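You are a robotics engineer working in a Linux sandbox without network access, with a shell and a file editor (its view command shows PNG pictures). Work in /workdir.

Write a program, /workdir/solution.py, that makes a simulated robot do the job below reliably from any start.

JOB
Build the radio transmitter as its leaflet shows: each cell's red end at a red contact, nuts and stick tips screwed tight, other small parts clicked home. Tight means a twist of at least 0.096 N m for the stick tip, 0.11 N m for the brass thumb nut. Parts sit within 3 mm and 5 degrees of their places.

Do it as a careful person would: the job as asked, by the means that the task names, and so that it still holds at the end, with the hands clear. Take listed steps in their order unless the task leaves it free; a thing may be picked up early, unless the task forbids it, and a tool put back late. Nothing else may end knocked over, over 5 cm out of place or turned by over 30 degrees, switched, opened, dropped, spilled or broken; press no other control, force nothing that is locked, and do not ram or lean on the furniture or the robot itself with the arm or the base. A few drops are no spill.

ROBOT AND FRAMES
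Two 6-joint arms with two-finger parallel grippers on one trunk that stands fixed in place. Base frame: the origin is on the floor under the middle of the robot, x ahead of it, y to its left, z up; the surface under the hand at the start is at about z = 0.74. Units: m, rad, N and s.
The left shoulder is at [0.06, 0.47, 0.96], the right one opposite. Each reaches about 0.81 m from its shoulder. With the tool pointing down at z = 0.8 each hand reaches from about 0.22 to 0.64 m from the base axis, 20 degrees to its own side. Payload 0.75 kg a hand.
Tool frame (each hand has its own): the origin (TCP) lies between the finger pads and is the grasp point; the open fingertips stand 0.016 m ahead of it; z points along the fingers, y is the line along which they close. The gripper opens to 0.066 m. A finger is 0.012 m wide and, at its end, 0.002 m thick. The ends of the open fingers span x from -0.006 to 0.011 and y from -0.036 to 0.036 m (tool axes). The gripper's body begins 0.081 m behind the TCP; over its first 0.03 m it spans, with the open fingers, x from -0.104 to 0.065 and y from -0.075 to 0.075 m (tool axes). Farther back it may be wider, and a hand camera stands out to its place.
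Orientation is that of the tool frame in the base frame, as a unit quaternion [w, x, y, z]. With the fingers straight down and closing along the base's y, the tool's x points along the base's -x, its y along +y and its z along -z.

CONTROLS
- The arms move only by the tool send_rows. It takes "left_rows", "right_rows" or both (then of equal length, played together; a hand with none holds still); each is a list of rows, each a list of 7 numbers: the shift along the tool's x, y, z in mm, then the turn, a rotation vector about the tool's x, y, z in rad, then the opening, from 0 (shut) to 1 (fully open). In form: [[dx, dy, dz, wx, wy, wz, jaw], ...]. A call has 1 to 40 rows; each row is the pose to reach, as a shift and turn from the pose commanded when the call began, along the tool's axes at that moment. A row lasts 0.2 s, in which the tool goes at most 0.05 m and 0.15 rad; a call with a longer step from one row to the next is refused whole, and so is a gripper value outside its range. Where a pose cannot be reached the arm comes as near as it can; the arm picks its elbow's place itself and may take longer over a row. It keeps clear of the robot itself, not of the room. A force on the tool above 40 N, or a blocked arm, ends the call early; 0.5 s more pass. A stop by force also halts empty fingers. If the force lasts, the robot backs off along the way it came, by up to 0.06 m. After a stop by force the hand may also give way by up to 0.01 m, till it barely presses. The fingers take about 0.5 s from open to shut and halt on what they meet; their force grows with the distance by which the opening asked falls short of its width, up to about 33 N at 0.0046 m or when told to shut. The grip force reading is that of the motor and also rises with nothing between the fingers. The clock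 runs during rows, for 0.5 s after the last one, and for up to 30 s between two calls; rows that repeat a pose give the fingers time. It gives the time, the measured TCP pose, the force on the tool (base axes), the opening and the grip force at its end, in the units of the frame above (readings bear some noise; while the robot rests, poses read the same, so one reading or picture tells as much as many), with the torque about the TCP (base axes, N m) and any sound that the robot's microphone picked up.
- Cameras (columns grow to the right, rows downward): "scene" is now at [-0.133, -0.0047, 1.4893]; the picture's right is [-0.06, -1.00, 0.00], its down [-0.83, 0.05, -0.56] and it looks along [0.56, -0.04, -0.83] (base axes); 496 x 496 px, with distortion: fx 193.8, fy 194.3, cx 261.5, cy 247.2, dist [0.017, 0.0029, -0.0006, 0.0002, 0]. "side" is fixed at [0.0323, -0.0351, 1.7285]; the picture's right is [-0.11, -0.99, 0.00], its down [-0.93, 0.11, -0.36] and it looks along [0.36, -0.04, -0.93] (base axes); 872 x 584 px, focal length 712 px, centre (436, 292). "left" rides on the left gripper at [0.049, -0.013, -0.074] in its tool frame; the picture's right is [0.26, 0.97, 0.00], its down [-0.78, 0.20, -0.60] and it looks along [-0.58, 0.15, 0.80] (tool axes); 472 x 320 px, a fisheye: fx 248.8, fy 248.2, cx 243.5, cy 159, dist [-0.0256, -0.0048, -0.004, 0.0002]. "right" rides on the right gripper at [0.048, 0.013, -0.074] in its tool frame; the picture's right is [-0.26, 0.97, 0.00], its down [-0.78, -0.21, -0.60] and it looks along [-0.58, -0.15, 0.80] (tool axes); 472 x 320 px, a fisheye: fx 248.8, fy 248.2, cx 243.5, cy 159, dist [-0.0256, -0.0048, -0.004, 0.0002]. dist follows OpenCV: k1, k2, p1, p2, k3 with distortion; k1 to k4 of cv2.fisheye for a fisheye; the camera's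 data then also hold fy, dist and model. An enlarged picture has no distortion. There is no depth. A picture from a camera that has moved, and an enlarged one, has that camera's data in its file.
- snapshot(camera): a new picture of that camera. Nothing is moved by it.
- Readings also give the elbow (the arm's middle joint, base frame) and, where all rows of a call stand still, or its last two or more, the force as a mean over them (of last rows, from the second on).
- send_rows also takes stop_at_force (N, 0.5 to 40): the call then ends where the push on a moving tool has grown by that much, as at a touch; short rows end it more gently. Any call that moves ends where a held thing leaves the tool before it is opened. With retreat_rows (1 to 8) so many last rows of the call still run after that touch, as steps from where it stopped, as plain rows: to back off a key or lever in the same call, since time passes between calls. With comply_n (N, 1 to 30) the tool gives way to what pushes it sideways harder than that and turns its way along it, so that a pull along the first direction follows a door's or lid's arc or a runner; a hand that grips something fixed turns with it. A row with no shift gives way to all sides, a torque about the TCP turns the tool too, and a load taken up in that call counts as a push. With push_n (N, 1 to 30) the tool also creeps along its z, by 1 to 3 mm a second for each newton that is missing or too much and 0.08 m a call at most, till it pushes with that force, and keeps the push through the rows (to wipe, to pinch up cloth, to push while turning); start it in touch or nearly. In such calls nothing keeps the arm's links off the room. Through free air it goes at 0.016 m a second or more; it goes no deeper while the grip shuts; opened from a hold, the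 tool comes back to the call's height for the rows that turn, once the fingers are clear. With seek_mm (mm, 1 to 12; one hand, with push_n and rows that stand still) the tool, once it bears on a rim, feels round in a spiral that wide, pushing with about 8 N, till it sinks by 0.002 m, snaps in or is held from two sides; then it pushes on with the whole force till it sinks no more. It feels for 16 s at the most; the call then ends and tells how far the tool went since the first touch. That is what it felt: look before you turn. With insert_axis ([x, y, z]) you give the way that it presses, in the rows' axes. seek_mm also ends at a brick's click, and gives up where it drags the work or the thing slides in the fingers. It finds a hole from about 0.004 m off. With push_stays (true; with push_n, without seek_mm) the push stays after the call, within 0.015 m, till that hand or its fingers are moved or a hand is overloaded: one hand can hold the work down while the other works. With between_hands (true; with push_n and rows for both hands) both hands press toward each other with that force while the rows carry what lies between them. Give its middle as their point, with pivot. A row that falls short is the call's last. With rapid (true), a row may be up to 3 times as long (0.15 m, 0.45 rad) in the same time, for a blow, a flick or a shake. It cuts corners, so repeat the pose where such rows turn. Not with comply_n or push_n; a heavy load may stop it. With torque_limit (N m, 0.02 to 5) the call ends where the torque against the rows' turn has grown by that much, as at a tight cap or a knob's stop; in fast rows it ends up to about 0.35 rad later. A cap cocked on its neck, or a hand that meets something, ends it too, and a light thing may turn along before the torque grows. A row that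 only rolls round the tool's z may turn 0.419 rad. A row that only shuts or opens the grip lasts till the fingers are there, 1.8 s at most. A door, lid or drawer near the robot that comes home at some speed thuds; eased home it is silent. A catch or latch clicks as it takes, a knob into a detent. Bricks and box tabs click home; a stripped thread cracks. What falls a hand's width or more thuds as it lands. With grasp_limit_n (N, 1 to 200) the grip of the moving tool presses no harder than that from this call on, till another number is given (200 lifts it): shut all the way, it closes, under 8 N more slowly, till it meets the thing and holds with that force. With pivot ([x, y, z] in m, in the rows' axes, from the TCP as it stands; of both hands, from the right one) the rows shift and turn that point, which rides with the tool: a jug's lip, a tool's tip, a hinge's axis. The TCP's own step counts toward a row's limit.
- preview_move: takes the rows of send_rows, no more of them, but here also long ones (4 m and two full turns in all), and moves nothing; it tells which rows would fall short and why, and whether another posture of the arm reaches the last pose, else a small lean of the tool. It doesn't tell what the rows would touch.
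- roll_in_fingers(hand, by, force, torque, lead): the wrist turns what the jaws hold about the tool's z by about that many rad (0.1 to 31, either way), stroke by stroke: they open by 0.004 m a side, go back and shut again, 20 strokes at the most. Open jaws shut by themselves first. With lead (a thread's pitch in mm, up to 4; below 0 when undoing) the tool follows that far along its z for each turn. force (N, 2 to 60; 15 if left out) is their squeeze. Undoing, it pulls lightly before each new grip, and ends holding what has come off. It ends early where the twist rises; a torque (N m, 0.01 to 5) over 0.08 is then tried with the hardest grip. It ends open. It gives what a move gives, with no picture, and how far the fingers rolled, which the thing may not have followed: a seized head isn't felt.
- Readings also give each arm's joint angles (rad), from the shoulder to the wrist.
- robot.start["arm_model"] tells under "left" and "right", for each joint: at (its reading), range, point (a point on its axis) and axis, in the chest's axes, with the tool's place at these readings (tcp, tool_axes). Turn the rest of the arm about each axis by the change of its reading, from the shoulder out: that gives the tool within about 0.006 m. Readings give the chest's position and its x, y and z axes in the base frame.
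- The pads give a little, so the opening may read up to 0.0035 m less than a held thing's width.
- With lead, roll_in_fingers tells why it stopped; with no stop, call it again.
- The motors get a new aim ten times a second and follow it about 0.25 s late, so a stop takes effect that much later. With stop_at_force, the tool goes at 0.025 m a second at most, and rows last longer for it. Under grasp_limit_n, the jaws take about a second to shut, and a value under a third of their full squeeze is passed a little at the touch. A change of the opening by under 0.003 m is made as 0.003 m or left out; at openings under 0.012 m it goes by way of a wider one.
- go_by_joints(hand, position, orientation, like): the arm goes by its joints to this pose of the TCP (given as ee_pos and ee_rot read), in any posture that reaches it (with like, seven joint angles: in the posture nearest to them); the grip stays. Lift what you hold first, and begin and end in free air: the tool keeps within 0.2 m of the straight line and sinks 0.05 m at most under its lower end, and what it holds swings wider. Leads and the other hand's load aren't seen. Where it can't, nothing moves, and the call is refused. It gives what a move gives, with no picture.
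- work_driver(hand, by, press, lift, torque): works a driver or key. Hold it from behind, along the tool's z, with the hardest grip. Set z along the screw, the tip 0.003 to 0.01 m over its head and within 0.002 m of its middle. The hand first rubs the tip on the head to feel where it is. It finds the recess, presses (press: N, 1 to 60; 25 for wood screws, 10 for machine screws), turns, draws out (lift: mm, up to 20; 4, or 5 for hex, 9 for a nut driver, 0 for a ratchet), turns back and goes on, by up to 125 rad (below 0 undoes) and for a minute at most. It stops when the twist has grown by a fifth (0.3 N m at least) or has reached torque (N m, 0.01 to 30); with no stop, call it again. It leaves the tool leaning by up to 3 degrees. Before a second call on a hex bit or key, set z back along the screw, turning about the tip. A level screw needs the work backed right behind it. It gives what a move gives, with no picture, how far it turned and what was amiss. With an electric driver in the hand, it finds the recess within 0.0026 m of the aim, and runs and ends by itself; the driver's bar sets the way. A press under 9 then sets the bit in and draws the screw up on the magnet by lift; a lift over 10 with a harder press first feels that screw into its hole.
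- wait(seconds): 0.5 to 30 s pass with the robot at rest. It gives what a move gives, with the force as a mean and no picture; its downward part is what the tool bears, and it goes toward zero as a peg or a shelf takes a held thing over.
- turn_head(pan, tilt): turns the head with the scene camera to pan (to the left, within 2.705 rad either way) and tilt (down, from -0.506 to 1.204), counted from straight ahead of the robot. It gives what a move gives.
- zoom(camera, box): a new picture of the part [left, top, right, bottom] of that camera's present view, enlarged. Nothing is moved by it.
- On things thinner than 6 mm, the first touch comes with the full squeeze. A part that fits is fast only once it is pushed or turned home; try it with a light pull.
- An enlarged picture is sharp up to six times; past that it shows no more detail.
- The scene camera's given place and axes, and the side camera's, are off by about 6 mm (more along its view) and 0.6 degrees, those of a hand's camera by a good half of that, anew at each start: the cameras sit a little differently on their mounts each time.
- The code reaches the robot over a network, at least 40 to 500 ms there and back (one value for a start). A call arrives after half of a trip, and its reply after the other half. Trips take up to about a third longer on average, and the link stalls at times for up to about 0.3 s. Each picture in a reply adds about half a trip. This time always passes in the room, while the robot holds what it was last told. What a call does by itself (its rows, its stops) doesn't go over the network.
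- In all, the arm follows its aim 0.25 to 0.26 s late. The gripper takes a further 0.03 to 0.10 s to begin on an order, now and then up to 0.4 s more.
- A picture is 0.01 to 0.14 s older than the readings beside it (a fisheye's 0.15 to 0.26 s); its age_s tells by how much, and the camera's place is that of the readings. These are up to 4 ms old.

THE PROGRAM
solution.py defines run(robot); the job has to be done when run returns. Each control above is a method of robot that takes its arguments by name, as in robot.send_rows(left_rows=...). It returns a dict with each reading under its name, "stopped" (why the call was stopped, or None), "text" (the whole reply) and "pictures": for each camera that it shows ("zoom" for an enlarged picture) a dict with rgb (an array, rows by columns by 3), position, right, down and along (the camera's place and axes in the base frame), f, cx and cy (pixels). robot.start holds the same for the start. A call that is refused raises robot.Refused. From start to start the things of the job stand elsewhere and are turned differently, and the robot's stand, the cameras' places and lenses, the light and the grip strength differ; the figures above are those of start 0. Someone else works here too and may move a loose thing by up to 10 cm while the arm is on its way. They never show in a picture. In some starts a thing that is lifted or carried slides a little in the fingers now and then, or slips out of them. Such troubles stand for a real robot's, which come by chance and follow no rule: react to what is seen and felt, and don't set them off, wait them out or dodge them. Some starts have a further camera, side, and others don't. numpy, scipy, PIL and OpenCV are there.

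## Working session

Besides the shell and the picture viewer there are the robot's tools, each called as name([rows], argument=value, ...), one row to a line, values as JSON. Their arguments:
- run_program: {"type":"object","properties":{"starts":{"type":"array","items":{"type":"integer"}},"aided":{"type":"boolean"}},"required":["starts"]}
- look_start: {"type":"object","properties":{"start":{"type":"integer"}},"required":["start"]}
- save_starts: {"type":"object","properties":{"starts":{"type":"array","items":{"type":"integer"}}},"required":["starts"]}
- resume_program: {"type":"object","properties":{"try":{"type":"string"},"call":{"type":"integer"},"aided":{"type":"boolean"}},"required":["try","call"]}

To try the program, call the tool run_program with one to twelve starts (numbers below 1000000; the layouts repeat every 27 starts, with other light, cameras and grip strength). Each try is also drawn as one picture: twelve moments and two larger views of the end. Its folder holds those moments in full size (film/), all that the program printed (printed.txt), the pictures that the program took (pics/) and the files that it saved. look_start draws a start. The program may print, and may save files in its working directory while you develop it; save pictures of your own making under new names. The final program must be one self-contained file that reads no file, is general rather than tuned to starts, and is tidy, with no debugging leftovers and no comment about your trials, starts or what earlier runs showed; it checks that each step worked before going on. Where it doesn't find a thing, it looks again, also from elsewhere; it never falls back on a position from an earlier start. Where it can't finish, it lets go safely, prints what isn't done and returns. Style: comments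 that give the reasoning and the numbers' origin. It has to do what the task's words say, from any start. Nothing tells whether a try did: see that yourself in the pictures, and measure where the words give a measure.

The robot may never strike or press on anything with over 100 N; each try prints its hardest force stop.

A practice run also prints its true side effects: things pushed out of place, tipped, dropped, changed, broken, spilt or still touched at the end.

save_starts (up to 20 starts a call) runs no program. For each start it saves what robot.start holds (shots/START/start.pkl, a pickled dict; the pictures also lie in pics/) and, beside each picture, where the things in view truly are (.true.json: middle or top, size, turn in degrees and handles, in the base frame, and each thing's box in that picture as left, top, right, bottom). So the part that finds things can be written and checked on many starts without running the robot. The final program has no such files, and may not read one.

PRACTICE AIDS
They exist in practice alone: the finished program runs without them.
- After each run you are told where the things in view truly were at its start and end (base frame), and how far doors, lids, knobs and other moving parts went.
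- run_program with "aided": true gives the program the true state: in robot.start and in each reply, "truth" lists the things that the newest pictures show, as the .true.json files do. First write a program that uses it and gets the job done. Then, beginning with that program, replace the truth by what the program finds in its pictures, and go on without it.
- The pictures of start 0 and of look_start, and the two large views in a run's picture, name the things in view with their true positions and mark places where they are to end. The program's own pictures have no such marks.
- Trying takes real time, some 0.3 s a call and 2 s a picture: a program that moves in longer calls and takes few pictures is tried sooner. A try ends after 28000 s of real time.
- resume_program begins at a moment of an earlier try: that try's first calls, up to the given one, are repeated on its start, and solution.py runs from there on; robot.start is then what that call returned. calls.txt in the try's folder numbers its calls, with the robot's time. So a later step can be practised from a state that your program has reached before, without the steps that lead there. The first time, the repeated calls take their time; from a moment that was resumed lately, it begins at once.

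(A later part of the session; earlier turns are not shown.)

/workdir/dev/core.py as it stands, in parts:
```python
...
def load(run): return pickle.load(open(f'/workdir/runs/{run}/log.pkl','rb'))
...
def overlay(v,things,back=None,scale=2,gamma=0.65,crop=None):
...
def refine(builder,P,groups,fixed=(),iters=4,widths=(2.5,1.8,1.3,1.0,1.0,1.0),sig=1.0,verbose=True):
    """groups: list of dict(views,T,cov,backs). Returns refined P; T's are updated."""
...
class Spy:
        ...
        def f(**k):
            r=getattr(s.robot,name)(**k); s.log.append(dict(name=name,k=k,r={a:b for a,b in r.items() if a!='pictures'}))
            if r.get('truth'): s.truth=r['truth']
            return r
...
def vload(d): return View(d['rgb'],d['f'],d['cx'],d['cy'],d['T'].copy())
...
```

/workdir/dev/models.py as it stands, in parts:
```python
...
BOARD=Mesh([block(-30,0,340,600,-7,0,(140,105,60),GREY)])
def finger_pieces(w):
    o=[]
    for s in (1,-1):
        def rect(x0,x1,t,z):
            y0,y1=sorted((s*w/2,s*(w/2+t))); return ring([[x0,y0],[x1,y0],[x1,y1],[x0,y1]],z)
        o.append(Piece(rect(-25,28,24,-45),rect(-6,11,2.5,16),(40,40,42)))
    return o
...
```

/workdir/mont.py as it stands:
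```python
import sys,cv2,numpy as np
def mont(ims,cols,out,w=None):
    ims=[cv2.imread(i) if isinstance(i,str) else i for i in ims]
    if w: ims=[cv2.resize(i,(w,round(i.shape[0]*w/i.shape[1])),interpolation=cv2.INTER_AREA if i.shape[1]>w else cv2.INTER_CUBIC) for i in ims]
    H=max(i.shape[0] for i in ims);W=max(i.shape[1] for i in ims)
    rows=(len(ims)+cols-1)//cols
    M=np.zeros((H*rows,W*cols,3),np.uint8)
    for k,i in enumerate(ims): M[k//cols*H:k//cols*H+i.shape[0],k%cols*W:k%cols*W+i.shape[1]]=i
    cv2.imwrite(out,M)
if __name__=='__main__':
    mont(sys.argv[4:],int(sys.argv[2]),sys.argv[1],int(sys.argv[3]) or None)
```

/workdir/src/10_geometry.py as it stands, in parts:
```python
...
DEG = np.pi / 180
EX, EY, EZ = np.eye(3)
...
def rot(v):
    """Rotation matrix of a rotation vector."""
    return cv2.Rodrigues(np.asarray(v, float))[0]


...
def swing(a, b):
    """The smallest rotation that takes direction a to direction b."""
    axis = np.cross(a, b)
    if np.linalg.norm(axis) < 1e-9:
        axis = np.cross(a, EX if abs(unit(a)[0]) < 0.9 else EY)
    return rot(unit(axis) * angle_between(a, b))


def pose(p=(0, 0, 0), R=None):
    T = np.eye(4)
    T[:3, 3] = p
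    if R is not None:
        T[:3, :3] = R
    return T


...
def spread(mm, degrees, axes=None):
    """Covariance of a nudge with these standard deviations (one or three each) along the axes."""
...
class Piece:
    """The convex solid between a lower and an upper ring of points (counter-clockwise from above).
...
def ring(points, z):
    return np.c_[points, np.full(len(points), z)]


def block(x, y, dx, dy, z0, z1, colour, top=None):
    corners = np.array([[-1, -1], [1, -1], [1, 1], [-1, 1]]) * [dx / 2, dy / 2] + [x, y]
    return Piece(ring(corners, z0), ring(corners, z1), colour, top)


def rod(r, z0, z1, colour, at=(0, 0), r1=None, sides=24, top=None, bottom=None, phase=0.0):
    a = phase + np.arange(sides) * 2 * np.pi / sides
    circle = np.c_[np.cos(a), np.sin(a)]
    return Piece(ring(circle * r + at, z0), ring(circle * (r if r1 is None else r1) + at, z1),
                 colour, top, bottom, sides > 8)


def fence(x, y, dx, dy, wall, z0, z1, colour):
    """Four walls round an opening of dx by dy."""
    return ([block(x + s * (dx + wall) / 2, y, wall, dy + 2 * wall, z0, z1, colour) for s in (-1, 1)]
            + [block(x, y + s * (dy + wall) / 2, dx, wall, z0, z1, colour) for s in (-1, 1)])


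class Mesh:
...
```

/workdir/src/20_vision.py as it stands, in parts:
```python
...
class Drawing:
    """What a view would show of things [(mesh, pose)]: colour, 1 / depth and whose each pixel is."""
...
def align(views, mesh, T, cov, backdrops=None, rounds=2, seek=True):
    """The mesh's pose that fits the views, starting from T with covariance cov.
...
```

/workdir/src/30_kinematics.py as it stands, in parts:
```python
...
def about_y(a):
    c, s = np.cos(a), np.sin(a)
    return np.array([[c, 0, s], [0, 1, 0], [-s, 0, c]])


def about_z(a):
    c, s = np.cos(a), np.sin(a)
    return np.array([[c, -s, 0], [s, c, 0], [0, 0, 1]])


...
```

View /tmp/m1.png

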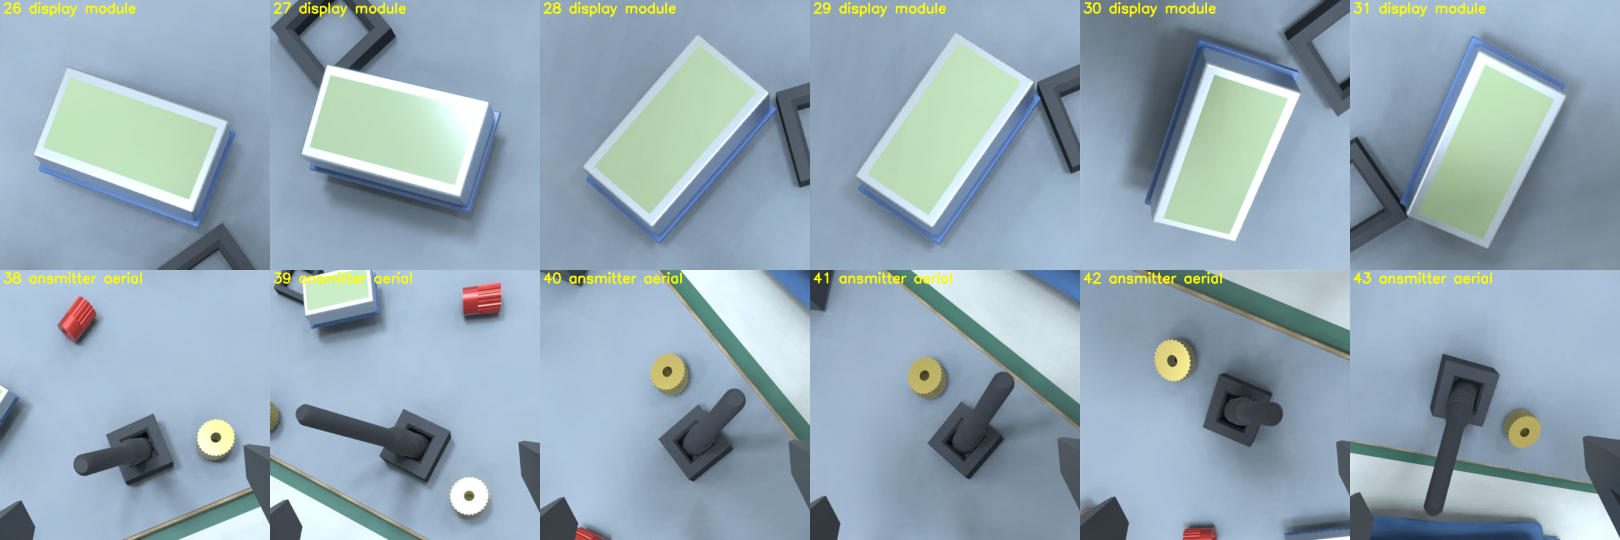

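View /tmp/m2.png

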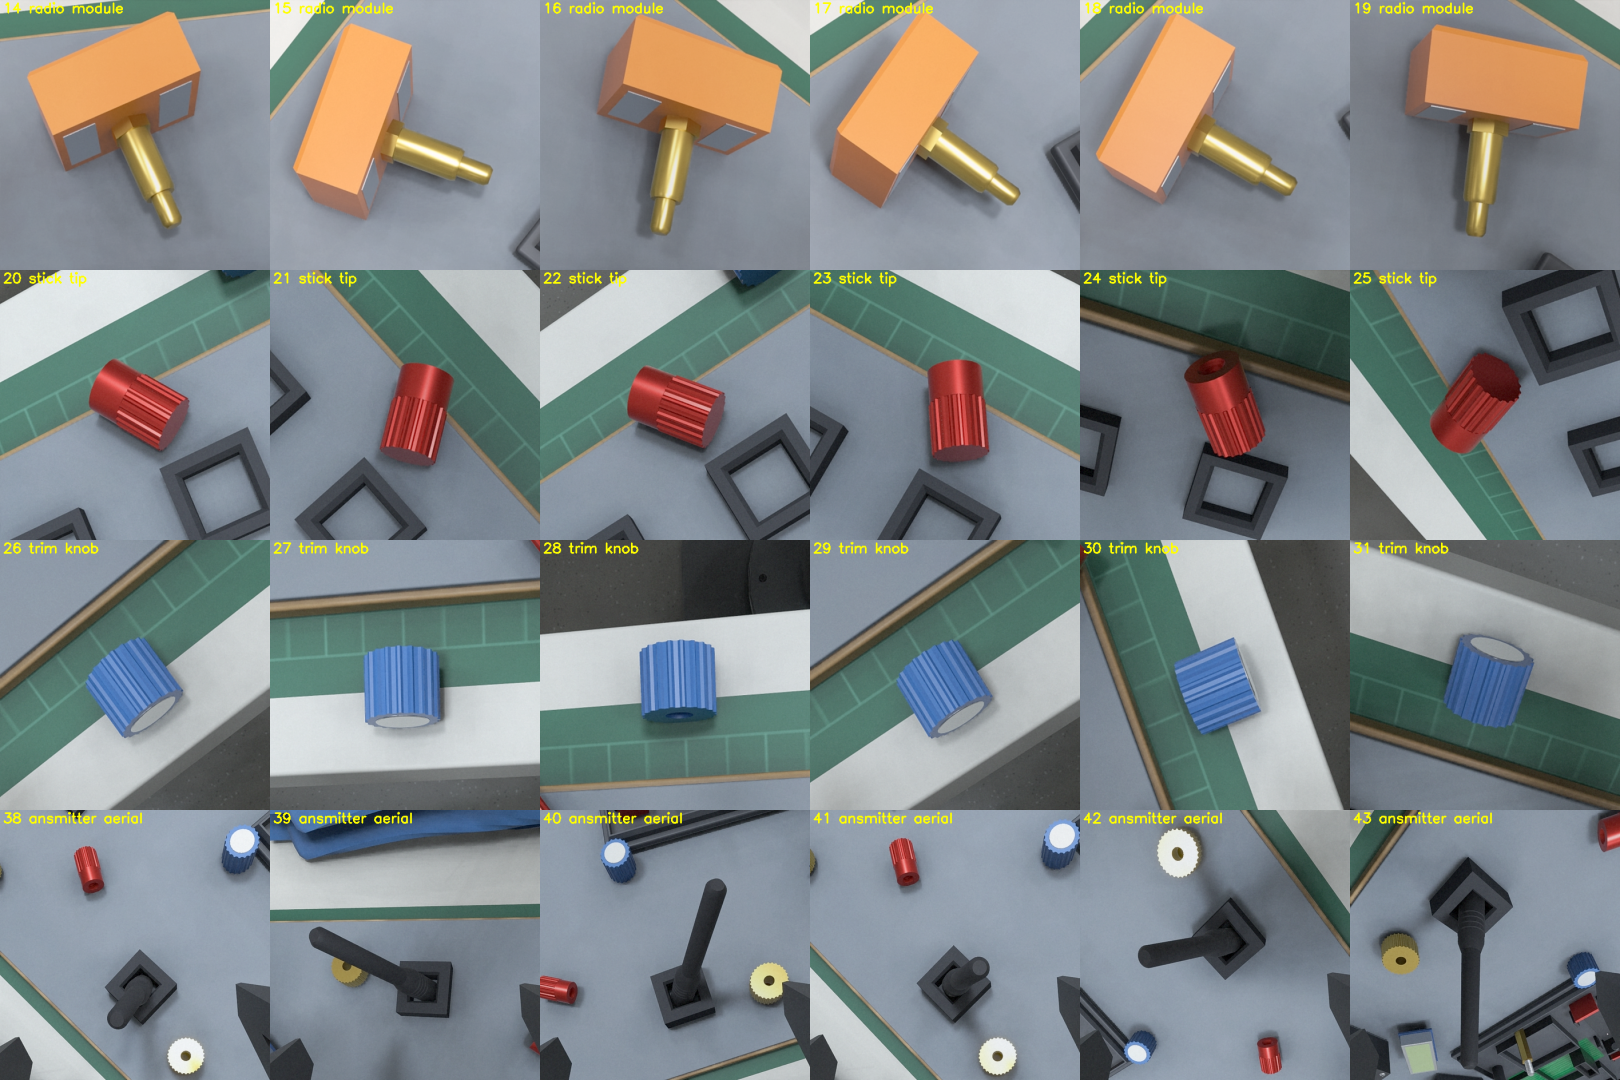

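View /workdir/runs/013_start1/film.png

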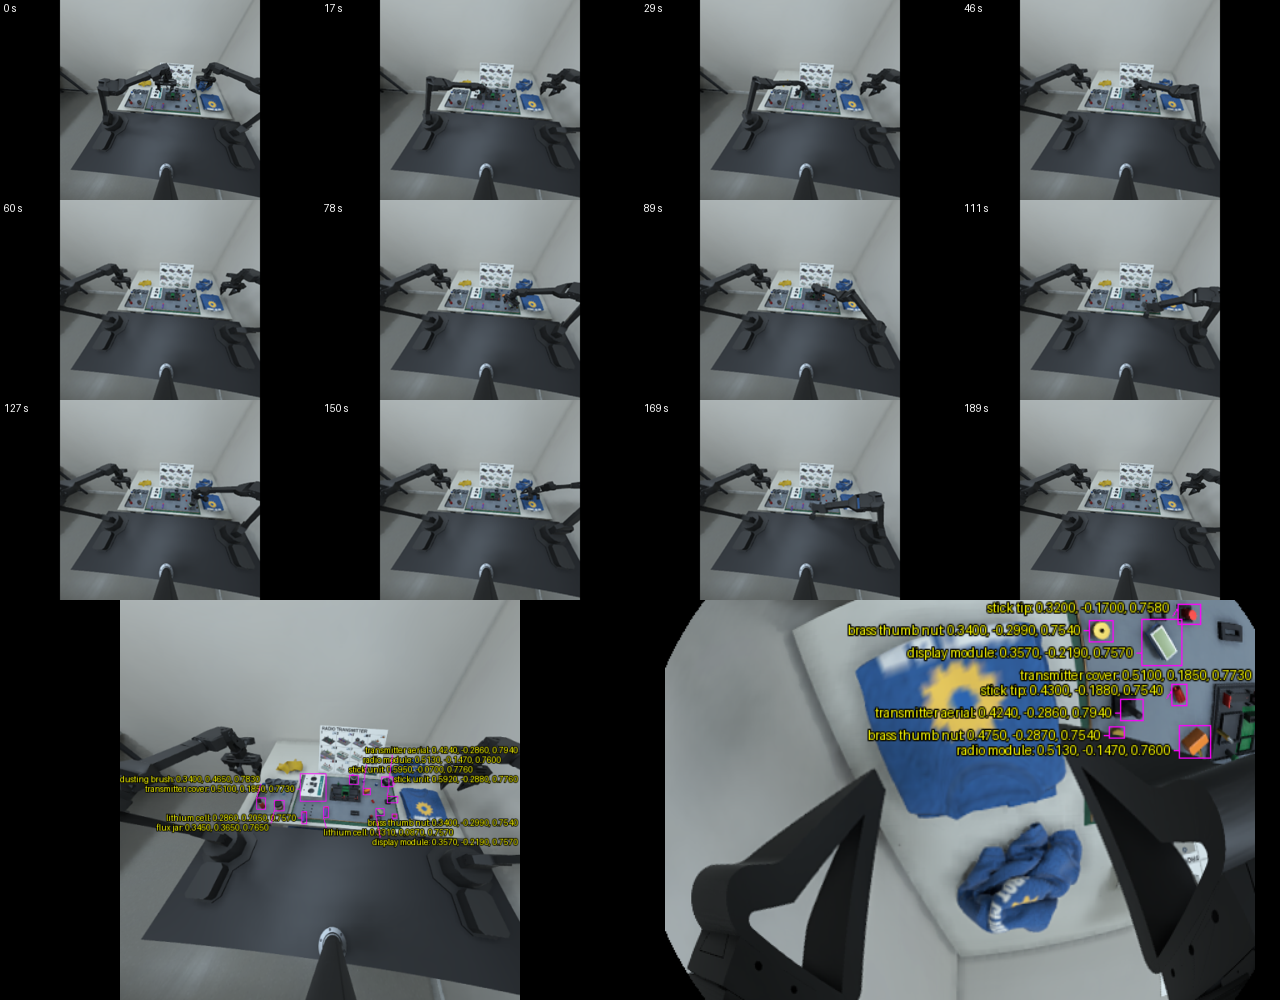

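```bash
cd /workdir; ls runs/013_start1 runs/013_start1/film; tail -5 runs/013_start1/calls.txt | cut -c1-300
```

```text
runs/013_start1:
calls.txt
film
film.png
log.pkl
pics
printed.txt
solution.py
state.pkl

runs/013_start1/film:
00_0s.png
01_17s.png
02_29s.png
03_46s.png
04_60s.png
05_78s.png
06_89s.png
07_111s.png
08_127s.png
09_150s.png
10_169s.png
11_189s.png
153 182.7 s zoom
154 185.8 s go_by_joints
155 186.8 s send_rows
156 186.9 s zoom
157 188.7 s go_by_joints
```

```bash
cd /workdir; cat >> dev/models.py <<'E'
PURPLE=(125,85,200); ORANGE=(250,165,95); GOLD=(205,180,70); BLUE=(75,125,215); WHITE=(235,238,240); LIME=(180,215,160); TEAL=(50,145,145); DARK=(22,24,28); NAVY=(60,100,180)
def rect(x,y,dx,dy,z): return ring(np.array([[-1,-1],[1,-1],[1,1],[-1,1]])*[dx/2,dy/2]+[x,y],z)
def ns(P): return type('P',(),P)
PARTS={}
def part(name,**P):
    def deco(f): PARTS[name]=(lambda Q:f(ns(Q)),P); return f
    return deco
@part('cell',r=9,band=52,top=64.3)
def _(P): return [rod(P.r,0,P.band,PURPLE,bottom=SILVER),rod(P.r,P.band,P.top,RED,top=SILVER)]
@part('stick',w=46,h=27,ro=19,ri=16.3,rz=31,sr=2.8,sz=48,tr=2,top=57)
def _(P): return [block(0,0,P.w,P.w,0,P.h,BLACK),rod(P.ro,P.h,P.rz,SILVER,top=WHITE,sides=32),rod(P.ri,P.rz,P.rz+0.1,BLACK,sides=32),rod(P.sr,P.rz,P.sz,BLACK,sides=12),rod(P.tr,P.sz,P.top,SILVER,sides=12)]
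@part('radio',dx=24,dy=36,h=15,c=1.2,hr=4.3,hz=18,pr=3.5,pz=35,tr=2.3,top=43)
def _(P): return [Piece(rect(0,0,P.dx-2*P.c,P.dy-2*P.c,0),rect(0,0,P.dx,P.dy,P.c),ORANGE),block(0,0,P.dx,P.dy,P.c,P.h,ORANGE),rod(P.pr,P.h,P.pz,GOLD,sides=12),rod(P.tr,P.pz,P.top,GOLD,sides=12)]
@part('display',px=6,py=30,pz=9,bx=24,by=42,bz=10.5,wx=21,wy=39,top=19,gx=17,gy=35)
def _(P): return [block(0,0,P.px,P.py,0,P.pz,BLACK),block(0,0,P.bx,P.by,P.pz,P.bz,NAVY),block(0,0,P.wx,P.wy,P.bz,P.top,WHITE),block(0,0,P.gx,P.gy,P.top,P.top+0.05,LIME)]
@part('nut',r=9.7,h=13,hr=2.6)
def _(P): return [rod(P.r,0,P.h,GOLD),rod(P.hr,-0.05,P.h+0.05,(70,60,30),sides=12)]
@part('knob',r=8.7,h=15,wr=6.4,hr=3)
def _(P): return [rod(P.r,0,P.h,BLUE),rod(P.wr,P.h,P.h+0.2,WHITE),rod(P.hr,-0.05,0,(20,35,70),sides=12)]
@part('tip',r=6.4,kr=6.4,kz=8,h=20,hr=2.8)
def _(P): return [rod(P.r,0,P.kz,RED),rod(P.kr,P.kz,P.h,RED),rod(P.hr,-0.05,0,(60,12,12),sides=12)]
@part('aerial',r=6.2,z1=28,z2=34,r2=4.6,r3=4,top=91)
def _(P): return [rod(P.r,0,P.z1,BLACK),rod(P.r,P.z1,P.z2,BLACK,r1=P.r2),rod(P.r2,P.z2,P.top,BLACK,r1=P.r3)]
@part('cover',dx=132,dy=190,h=32,sx=6,sy=52,sr=18.5,nx=6,ny=84.4,nr=3,px=51,py=48,pr=4.8,ax=42.4,ar=5,wx=-12,wdx=18,wdy=36,tx=-48,tdx=20,tdy=160,hx=10,hdx=18,hdy=12,top=50)
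def _(P):
    o=[block(0,0,P.dx,P.dy,0,P.h,WHITE),block(P.tx,0,P.tdx,P.tdy,P.h,P.h+.05,TEAL),block(P.wx,0,P.wdx,P.wdy,P.h,P.h+.05,(70,75,85)),block(P.hx,0,P.hdx,P.hdy,P.h,P.top,BLACK),rod(P.ar,P.h,P.h+.05,DARK,(P.ax,0),sides=12)]
    for s in (1,-1): o+=[rod(P.sr,P.h,P.h+.05,(70,75,85),(P.sx,s*P.sy),sides=32),rod(P.nr,P.h,P.h+.05,(70,75,85),(P.nx,s*P.ny),sides=12),rod(P.pr,P.h,P.h+.05,DARK,(P.px,s*P.py),sides=12)]
    return o
@part('aholder',i=15,w=6,h=12)
def _(P): return fence(0,0,P.i,P.i,P.w,0,P.h,BLACK)
@part('tholder',i=15,w=3.5,h=6)
def _(P): return fence(0,0,P.i,P.i,P.w,0,P.h,BLACK)
@part('dholder',ix=7,iy=31,w=7,h=8)
def _(P): return fence(0,0,P.ix,P.iy,P.w,0,P.h,BLACK)
def mesh_of(n): return Mesh(PARTS[n][0](PARTS[n][1]))
E
cat > /tmp/a.py <<'E'
import sys; sys.path.insert(0,'/workdir/dev')
from core import *
A=load('012_start1')['out']; B=load('013_start1')['out']; C=load('013_start4')['out']
def views(O,a,b): return [(vload(o['v']),o) for o in O[a:b]]
def lying(p,yaw): return pose(p,about_z(yaw*DEG)@about_y(np.pi/2))
def bk(v,o,extra=()): return Drawing(v,[(BOARD,np.eye(4)),(Mesh(finger_pieces(o['width'])),o['tool'])]+list(extra))
def best(n,vs,cands,cov):
    M=mesh_of(n); V=[v for v,o in vs]; K=[bk(v,o) for v,o in vs]
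    fits=[align(V,M,T,cov,K) for T in cands]; f=max(fits,key=lambda f:f.match); print(n,[round(g.match,2) for g in fits],f.T[:3,3],f.T[:3,2],f.T[:3,0]); return f.T
def c2o(c,R,h): return pose(np.array(c)-R[:,2]*h,R)
jobs={}
def add(n,vs,cands,cov=spread(2.5,3)): jobs.setdefault(n,[]).append((vs,best(n,vs,cands,cov)))
Ly=lambda yaw:about_z(yaw*DEG)@about_y(np.pi/2)
Lx=lambda yaw:about_z(yaw*DEG)@rot([np.pi/2,0,0])
add('cell',views(A,29,33),[c2o([-154,107,9],Ly(y),32.5) for y in(-3,177)])
add('stick',views(A,58,62),[pose([110,-50,0],about_z(-98*DEG))])
add('radio',views(A,70,74),[c2o([28,-127,12],Ly(y),21.5) for y in(34,214,124,304)])
add('radio',views(C,14,20),[c2o([102,46,12],Ly(y),21.5) for y in(-72,18,108,198)])
add('display',views(B,26,32),[pose([-128,-199,0],about_z(124*DEG))])
add('knob',views(A,66,70),[pose([109,-117,0])])
add('knob',views(C,26,32),[c2o([-222,-120,1],Ly(y),7.5) for y in(0,90,180,270)])
add('tip',views(A,62,66),[pose([-165,-150,0])])
add('tip',views(C,20,26),[c2o([-191,-161,6.5],Ly(y),10) for y in(35,125,215,305)])
add('aerial',views(A,74,78),[pose([-50,-255,0])])
add('aerial',views(B,38,44),[pose([-50,-255,0]),pose([-61,-266,0])])
add('aerial',views(C,38,44),[pose([-50,-255,0]),pose([-38,-254,0])])
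add('aholder',views(A,74,78),[pose([-50,-255,0])])
add('aholder',views(B,38,44),[pose([-50,-255,0]),pose([-61,-266,0])])
add('aholder',views(C,38,44),[pose([-50,-255,0]),pose([-38,-254,0],about_z(-22*DEG))])
add('tholder',views(A,62,66),[pose([-165,-150,0])])
add('dholder',views(A,78,81),[pose([-155,y,0]) for y in(-65,-75,-85)],spread(5,3))
add('nut',views(B,38,44),[pose([-10,-267,0])])
add('nut',views(C,38,44),[pose([-4,-266,0])])
add('cover',views(A,25,29),[pose([25,205,0],about_z(y*DEG)) for y in (90,-90)])
pickle.dump({n:[([o for v,o in vs],T) for vs,T in J] for n,J in jobs.items()},open('/tmp/jobs.pkl','wb'))
ims=[]
for n,J in jobs.items():
    for vs,T in J[:2]:
        v,o=vs[1]; ims.append(overlay(v,[(mesh_of(n),T)],bk(v,o),1))
mont(ims,5,'/tmp/m1.png',320)
E
time python3 /tmp/a.py
```

```text
cell [np.float64(0.65), np.float64(0.39)] [-186.87  108.76    9.51] [ 1.   -0.05 -0.  ] [-0.    0.05 -1.  ]
stick [np.float64(0.33)] [109.61 -50.62   2.12] [0.04 0.05 1.  ] [-0.13 -0.99  0.06]
radio [np.float64(0.38), np.float64(0.03), np.float64(0.15), np.float64(0.16)] [  10.09 -138.86   11.65] [ 0.83  0.56 -0.02] [-0.02 -0.01 -1.  ]
radio [np.float64(0.16), np.float64(0.03), np.float64(0.13), np.float64(0.37)] [122.45  52.44  11.46] [-0.95 -0.31  0.01] [-0.01 -0.01 -1.  ]
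display [np.float64(0.4)] [-129.34 -198.59   -0.87] [ 0.02 -0.    1.  ] [-0.56  0.83  0.01]
knob [np.float64(0.51)] [ 109.21 -117.66   -0.04] [-0.    0.01  1.  ] [ 1. -0.  0.]
knob [np.float64(0.31), np.float64(0.3), np.float64(0.42), np.float64(0.29)] [-215.06 -119.74   -0.62] [-1.    0.01  0.  ] [-0.    0.01 -1.  ]
tip [np.float64(0.27)] [-165.37 -149.24   -0.57] [ 0.02 -0.01  1.  ] [ 1.   -0.01 -0.02]
tip [np.float64(0.45), np.float64(0.15), np.float64(0.38), np.float64(0.15)] [-201.27 -165.07    5.49] [ 0.8  0.6 -0. ] [ 0.   -0.01 -1.  ]
aerial [np.float64(0.44)] [ -49.57 -253.22   -1.67] [-0.01 -0.02  1.  ] [1.   0.02 0.01]
aerial [np.float64(0.12), np.float64(0.1)] [ -50.62 -254.71   -0.65] [0.04 0.06 1.  ] [ 1.   -0.   -0.04]
aerial [np.float64(0.17), np.float64(0.15)] [ -50.79 -255.17   -4.07] [ 0.13 -0.09  0.99] [ 0.99  0.01 -0.13]
aholder [np.float64(0.4)] [ -51.19 -256.61   -0.76] [ 0. -0.  1.] [ 1.  0. -0.]
aholder [np.float64(0.36), np.float64(0.17)] [ -52.28 -254.29   -0.52] [-0.    0.01  1.  ] [1. 0. 0.]
aholder [np.float64(0.36), np.float64(0.14)] [ -52.19 -256.16   -2.  ] [-0.01 -0.01  1.  ] [1.   0.   0.01]
tholder [np.float64(0.33)] [-165.01 -148.94   -1.22] [ 0.06 -0.01  1.  ] [ 1.    0.   -0.06]
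dholder [np.float64(0.35), np.float64(0.24), np.float64(0.05)] [-147.72  -61.77    0.71] [0.03 0.   1.  ] [ 1.   -0.   -0.03]
nut [np.float64(0.76)] [ -11.05 -267.42   -0.37] [-0.03  0.01  1.  ] [ 1.   -0.    0.03]
nut [np.float64(0.71)] [  -4.69 -265.73   -1.95] [-0.02 -0.02  1.  ] [ 1.   -0.    0.02]
cover [np.float64(0.47), np.float64(0.3)] [ 23.81 205.7    1.51] [0.   0.03 1.  ] [-0.    1.   -0.03]
real	0m8.345s
user	0m12.137s
sys	0m0.798s
```

View /tmp/m1.png

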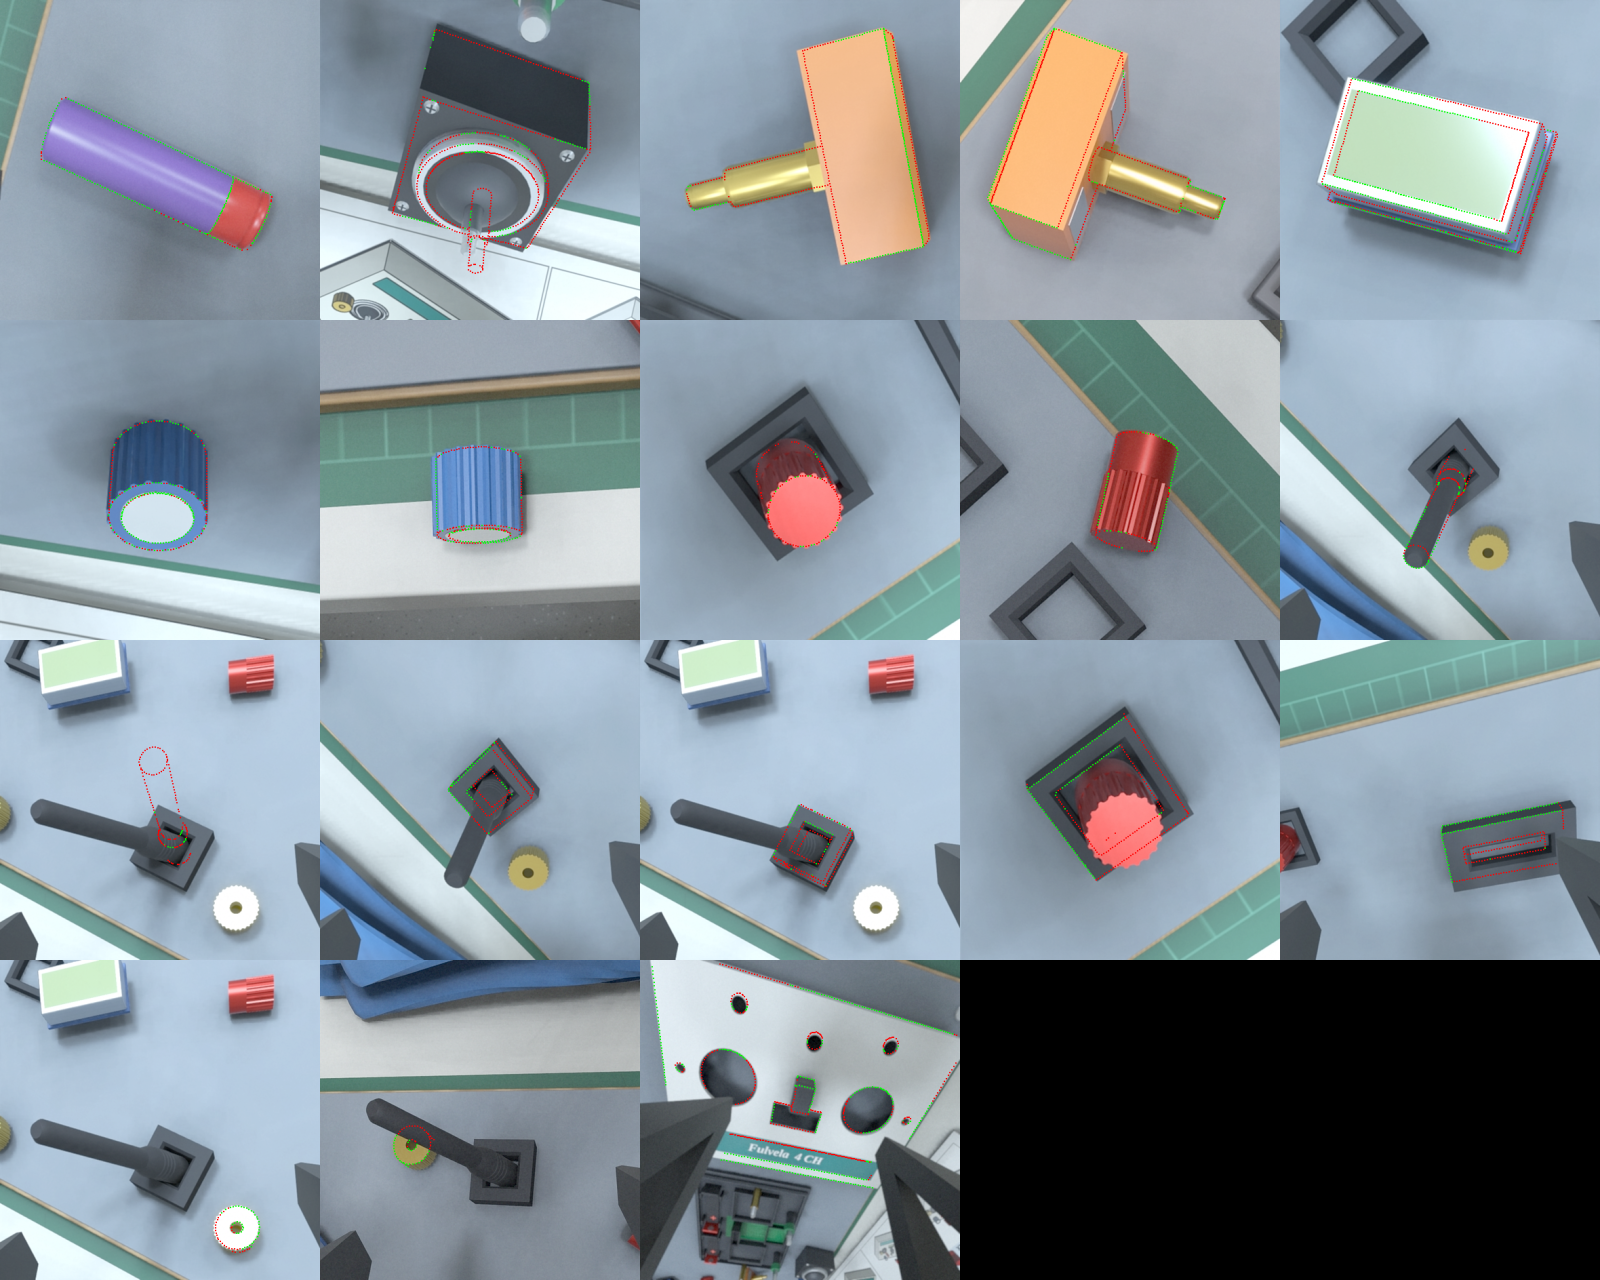

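```bash
cd /workdir; cat > /tmp/b.py <<'E'
import sys; sys.path.insert(0,'/workdir/dev')
from core import *
jobs=pickle.load(open('/tmp/jobs.pkl','rb'))
def bk(v,o,extra=()): return Drawing(v,[(BOARD,np.eye(4)),(Mesh(finger_pieces(o['width'])),o['tool'])]+list(extra))
jobs['aerial']=jobs['aerial'][:1]
init={'stick':dict(h=29,rz=32.5,ro=20,ri=17.5),'radio':dict(h=16,pr=3.9),'display':dict(wx=22,wy=40,gx=18,gy=36),'aholder':dict(i=17,w=6.5),'tholder':dict(i=15.5,w=4),'dholder':dict(ix=8,iy=33,w=8),'cover':dict(h=33),'knob':dict(r=9)}
fixed={'cell':(),'stick':('top',),'radio':(),'display':('px','py','top'),'nut':('h',),'knob':('hr',),'tip':('hr',),'aerial':(),'cover':()}
res={}; ims=[]
for n,J in jobs.items():
    f,P=PARTS[n]; P={**P,**init.get(n,{})}; print('==',n)
    G=[]
    for vs,T in J:
        T=T.copy()
        if abs(T[2,2])>0.9: T=pose([T[0,3],T[1,3],0],swing(T[:3,2],EZ)@T[:3,:3])
        V=[vload(o['v']) for o in vs]; G.append(dict(views=V,backs=[bk(v,o) for v,o in zip(V,vs)],T=T,cov=spread([2,2,0.15],[0.1,0.1,3]) if abs(T[2,2])>0.9 else spread(2,2)))
    import io,contextlib
    with contextlib.redirect_stdout(io.StringIO()):
        P=refine(f,P,G,fixed.get(n,()),iters=8,widths=(10,8,6,5,4,3,3,3),sig=1.5,verbose=False)
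    S=[dict(views=[v],backs=[b],T=g['T'].copy(),cov=spread(0.3,0.15)) for g in G for v,b in zip(g['views'],g['backs'])]
    P=refine(f,P,S,fixed.get(n,()),iters=6,widths=(4,3,2.5,2,1.5,1.5),sig=1.5,verbose=False); res[n]=P
    print([g['T'][:3,3] for g in G])
    for g in (S[1],S[-2]): ims.append(overlay(g['views'][0],[(Mesh(f(P)),g['T'])],g['backs'][0],1))
mont(ims,6,'/tmp/m1.png',300); pickle.dump(res,open('/tmp/res.pkl','wb'))
E
time python3 /tmp/b.py
```

```text
== cell
r=8.86, band=51.85, top=64.07
[array([-186.72,  108.87,    9.59])]
== stick
w=46.30, h=29.48, ro=18.26, ri=15.55, rz=34.55, sr=2.84, sz=49.60(0.2), tr=2.24
[array([110.56, -49.8 ,  -0.33])]
== radio
dx=24.24, dy=36.18, h=16.18, c=1.46, hr=4.30(3.4), hz=18.00(3.4), pr=3.88, pz=35.24, tr=2.45, top=43.18
[array([  10.09, -138.89,   11.38]), array([122.62,  52.42,  11.79])]
== display
pz=9.57(0.2), bx=24.12, by=41.91, bz=8.56, wx=21.42, wy=39.48, gx=17.05, gy=36.14
[array([-129.15, -198.83,   -0.64])]
== knob
r=9.04, h=15.03, wr=6.43
[array([ 109.22, -117.53,   -0.21]), array([-214.96, -119.67,   -0.56])]
== tip
r=6.50, kr=6.81, kz=8.14, h=20.20
[array([-164.92, -149.37,   -0.26]), array([-201.38, -165.16,    5.63])]
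== aerial
r=7.81, z1=23.64(0.5), z2=34.50(0.6), r2=4.55, r3=3.77, top=90.54(0.4)
[array([ -50.09, -255.15,    0.02])]
== aholder
i=17.35, w=5.86, h=11.62(0.1)
[array([ -50.13, -255.53,   -0.06]), array([ -51.42, -255.34,    0.31]), array([ -51.17, -255.15,   -0.99])]
== tholder
i=15.00, w=3.97, h=5.03
[array([-165.07, -149.43,   -0.45])]
== dholder
ix=7.34, iy=31.40(0.1), w=9.18, h=8.64(0.1)
[array([-145.16,  -59.33,    0.26])]
== nut
r=9.85, hr=2.82
[array([ -11.52, -267.33,   -0.09]), array([  -5.09, -266.3 ,   -0.9 ])]
== cover
dx=131.84(0.4), dy=189.51(0.5), h=34.11(0.5), sx=6.06, sy=51.71(0.1), sr=19.78, nx=6.02(0.1), ny=83.67(0.2), nr=2.97, px=50.87(0.2), py=47.80(0.2), pr=4.37, ax=41.90(0.2), ar=4.85, wx=-11.85, wdx=18.26(0.1), wdy=37.17(0.2), tx=-46.80(0.1), tdx=21.64, tdy=167.02(0.5), hx=10.05(0.1), hdx=20.73(0.3), hdy=12.61(0.2), top=50.48(0.6)
[array([ 23.89, 205.47,   0.01])]
real	0m12.859s
user	0m12.681s
sys	0m0.360s
```

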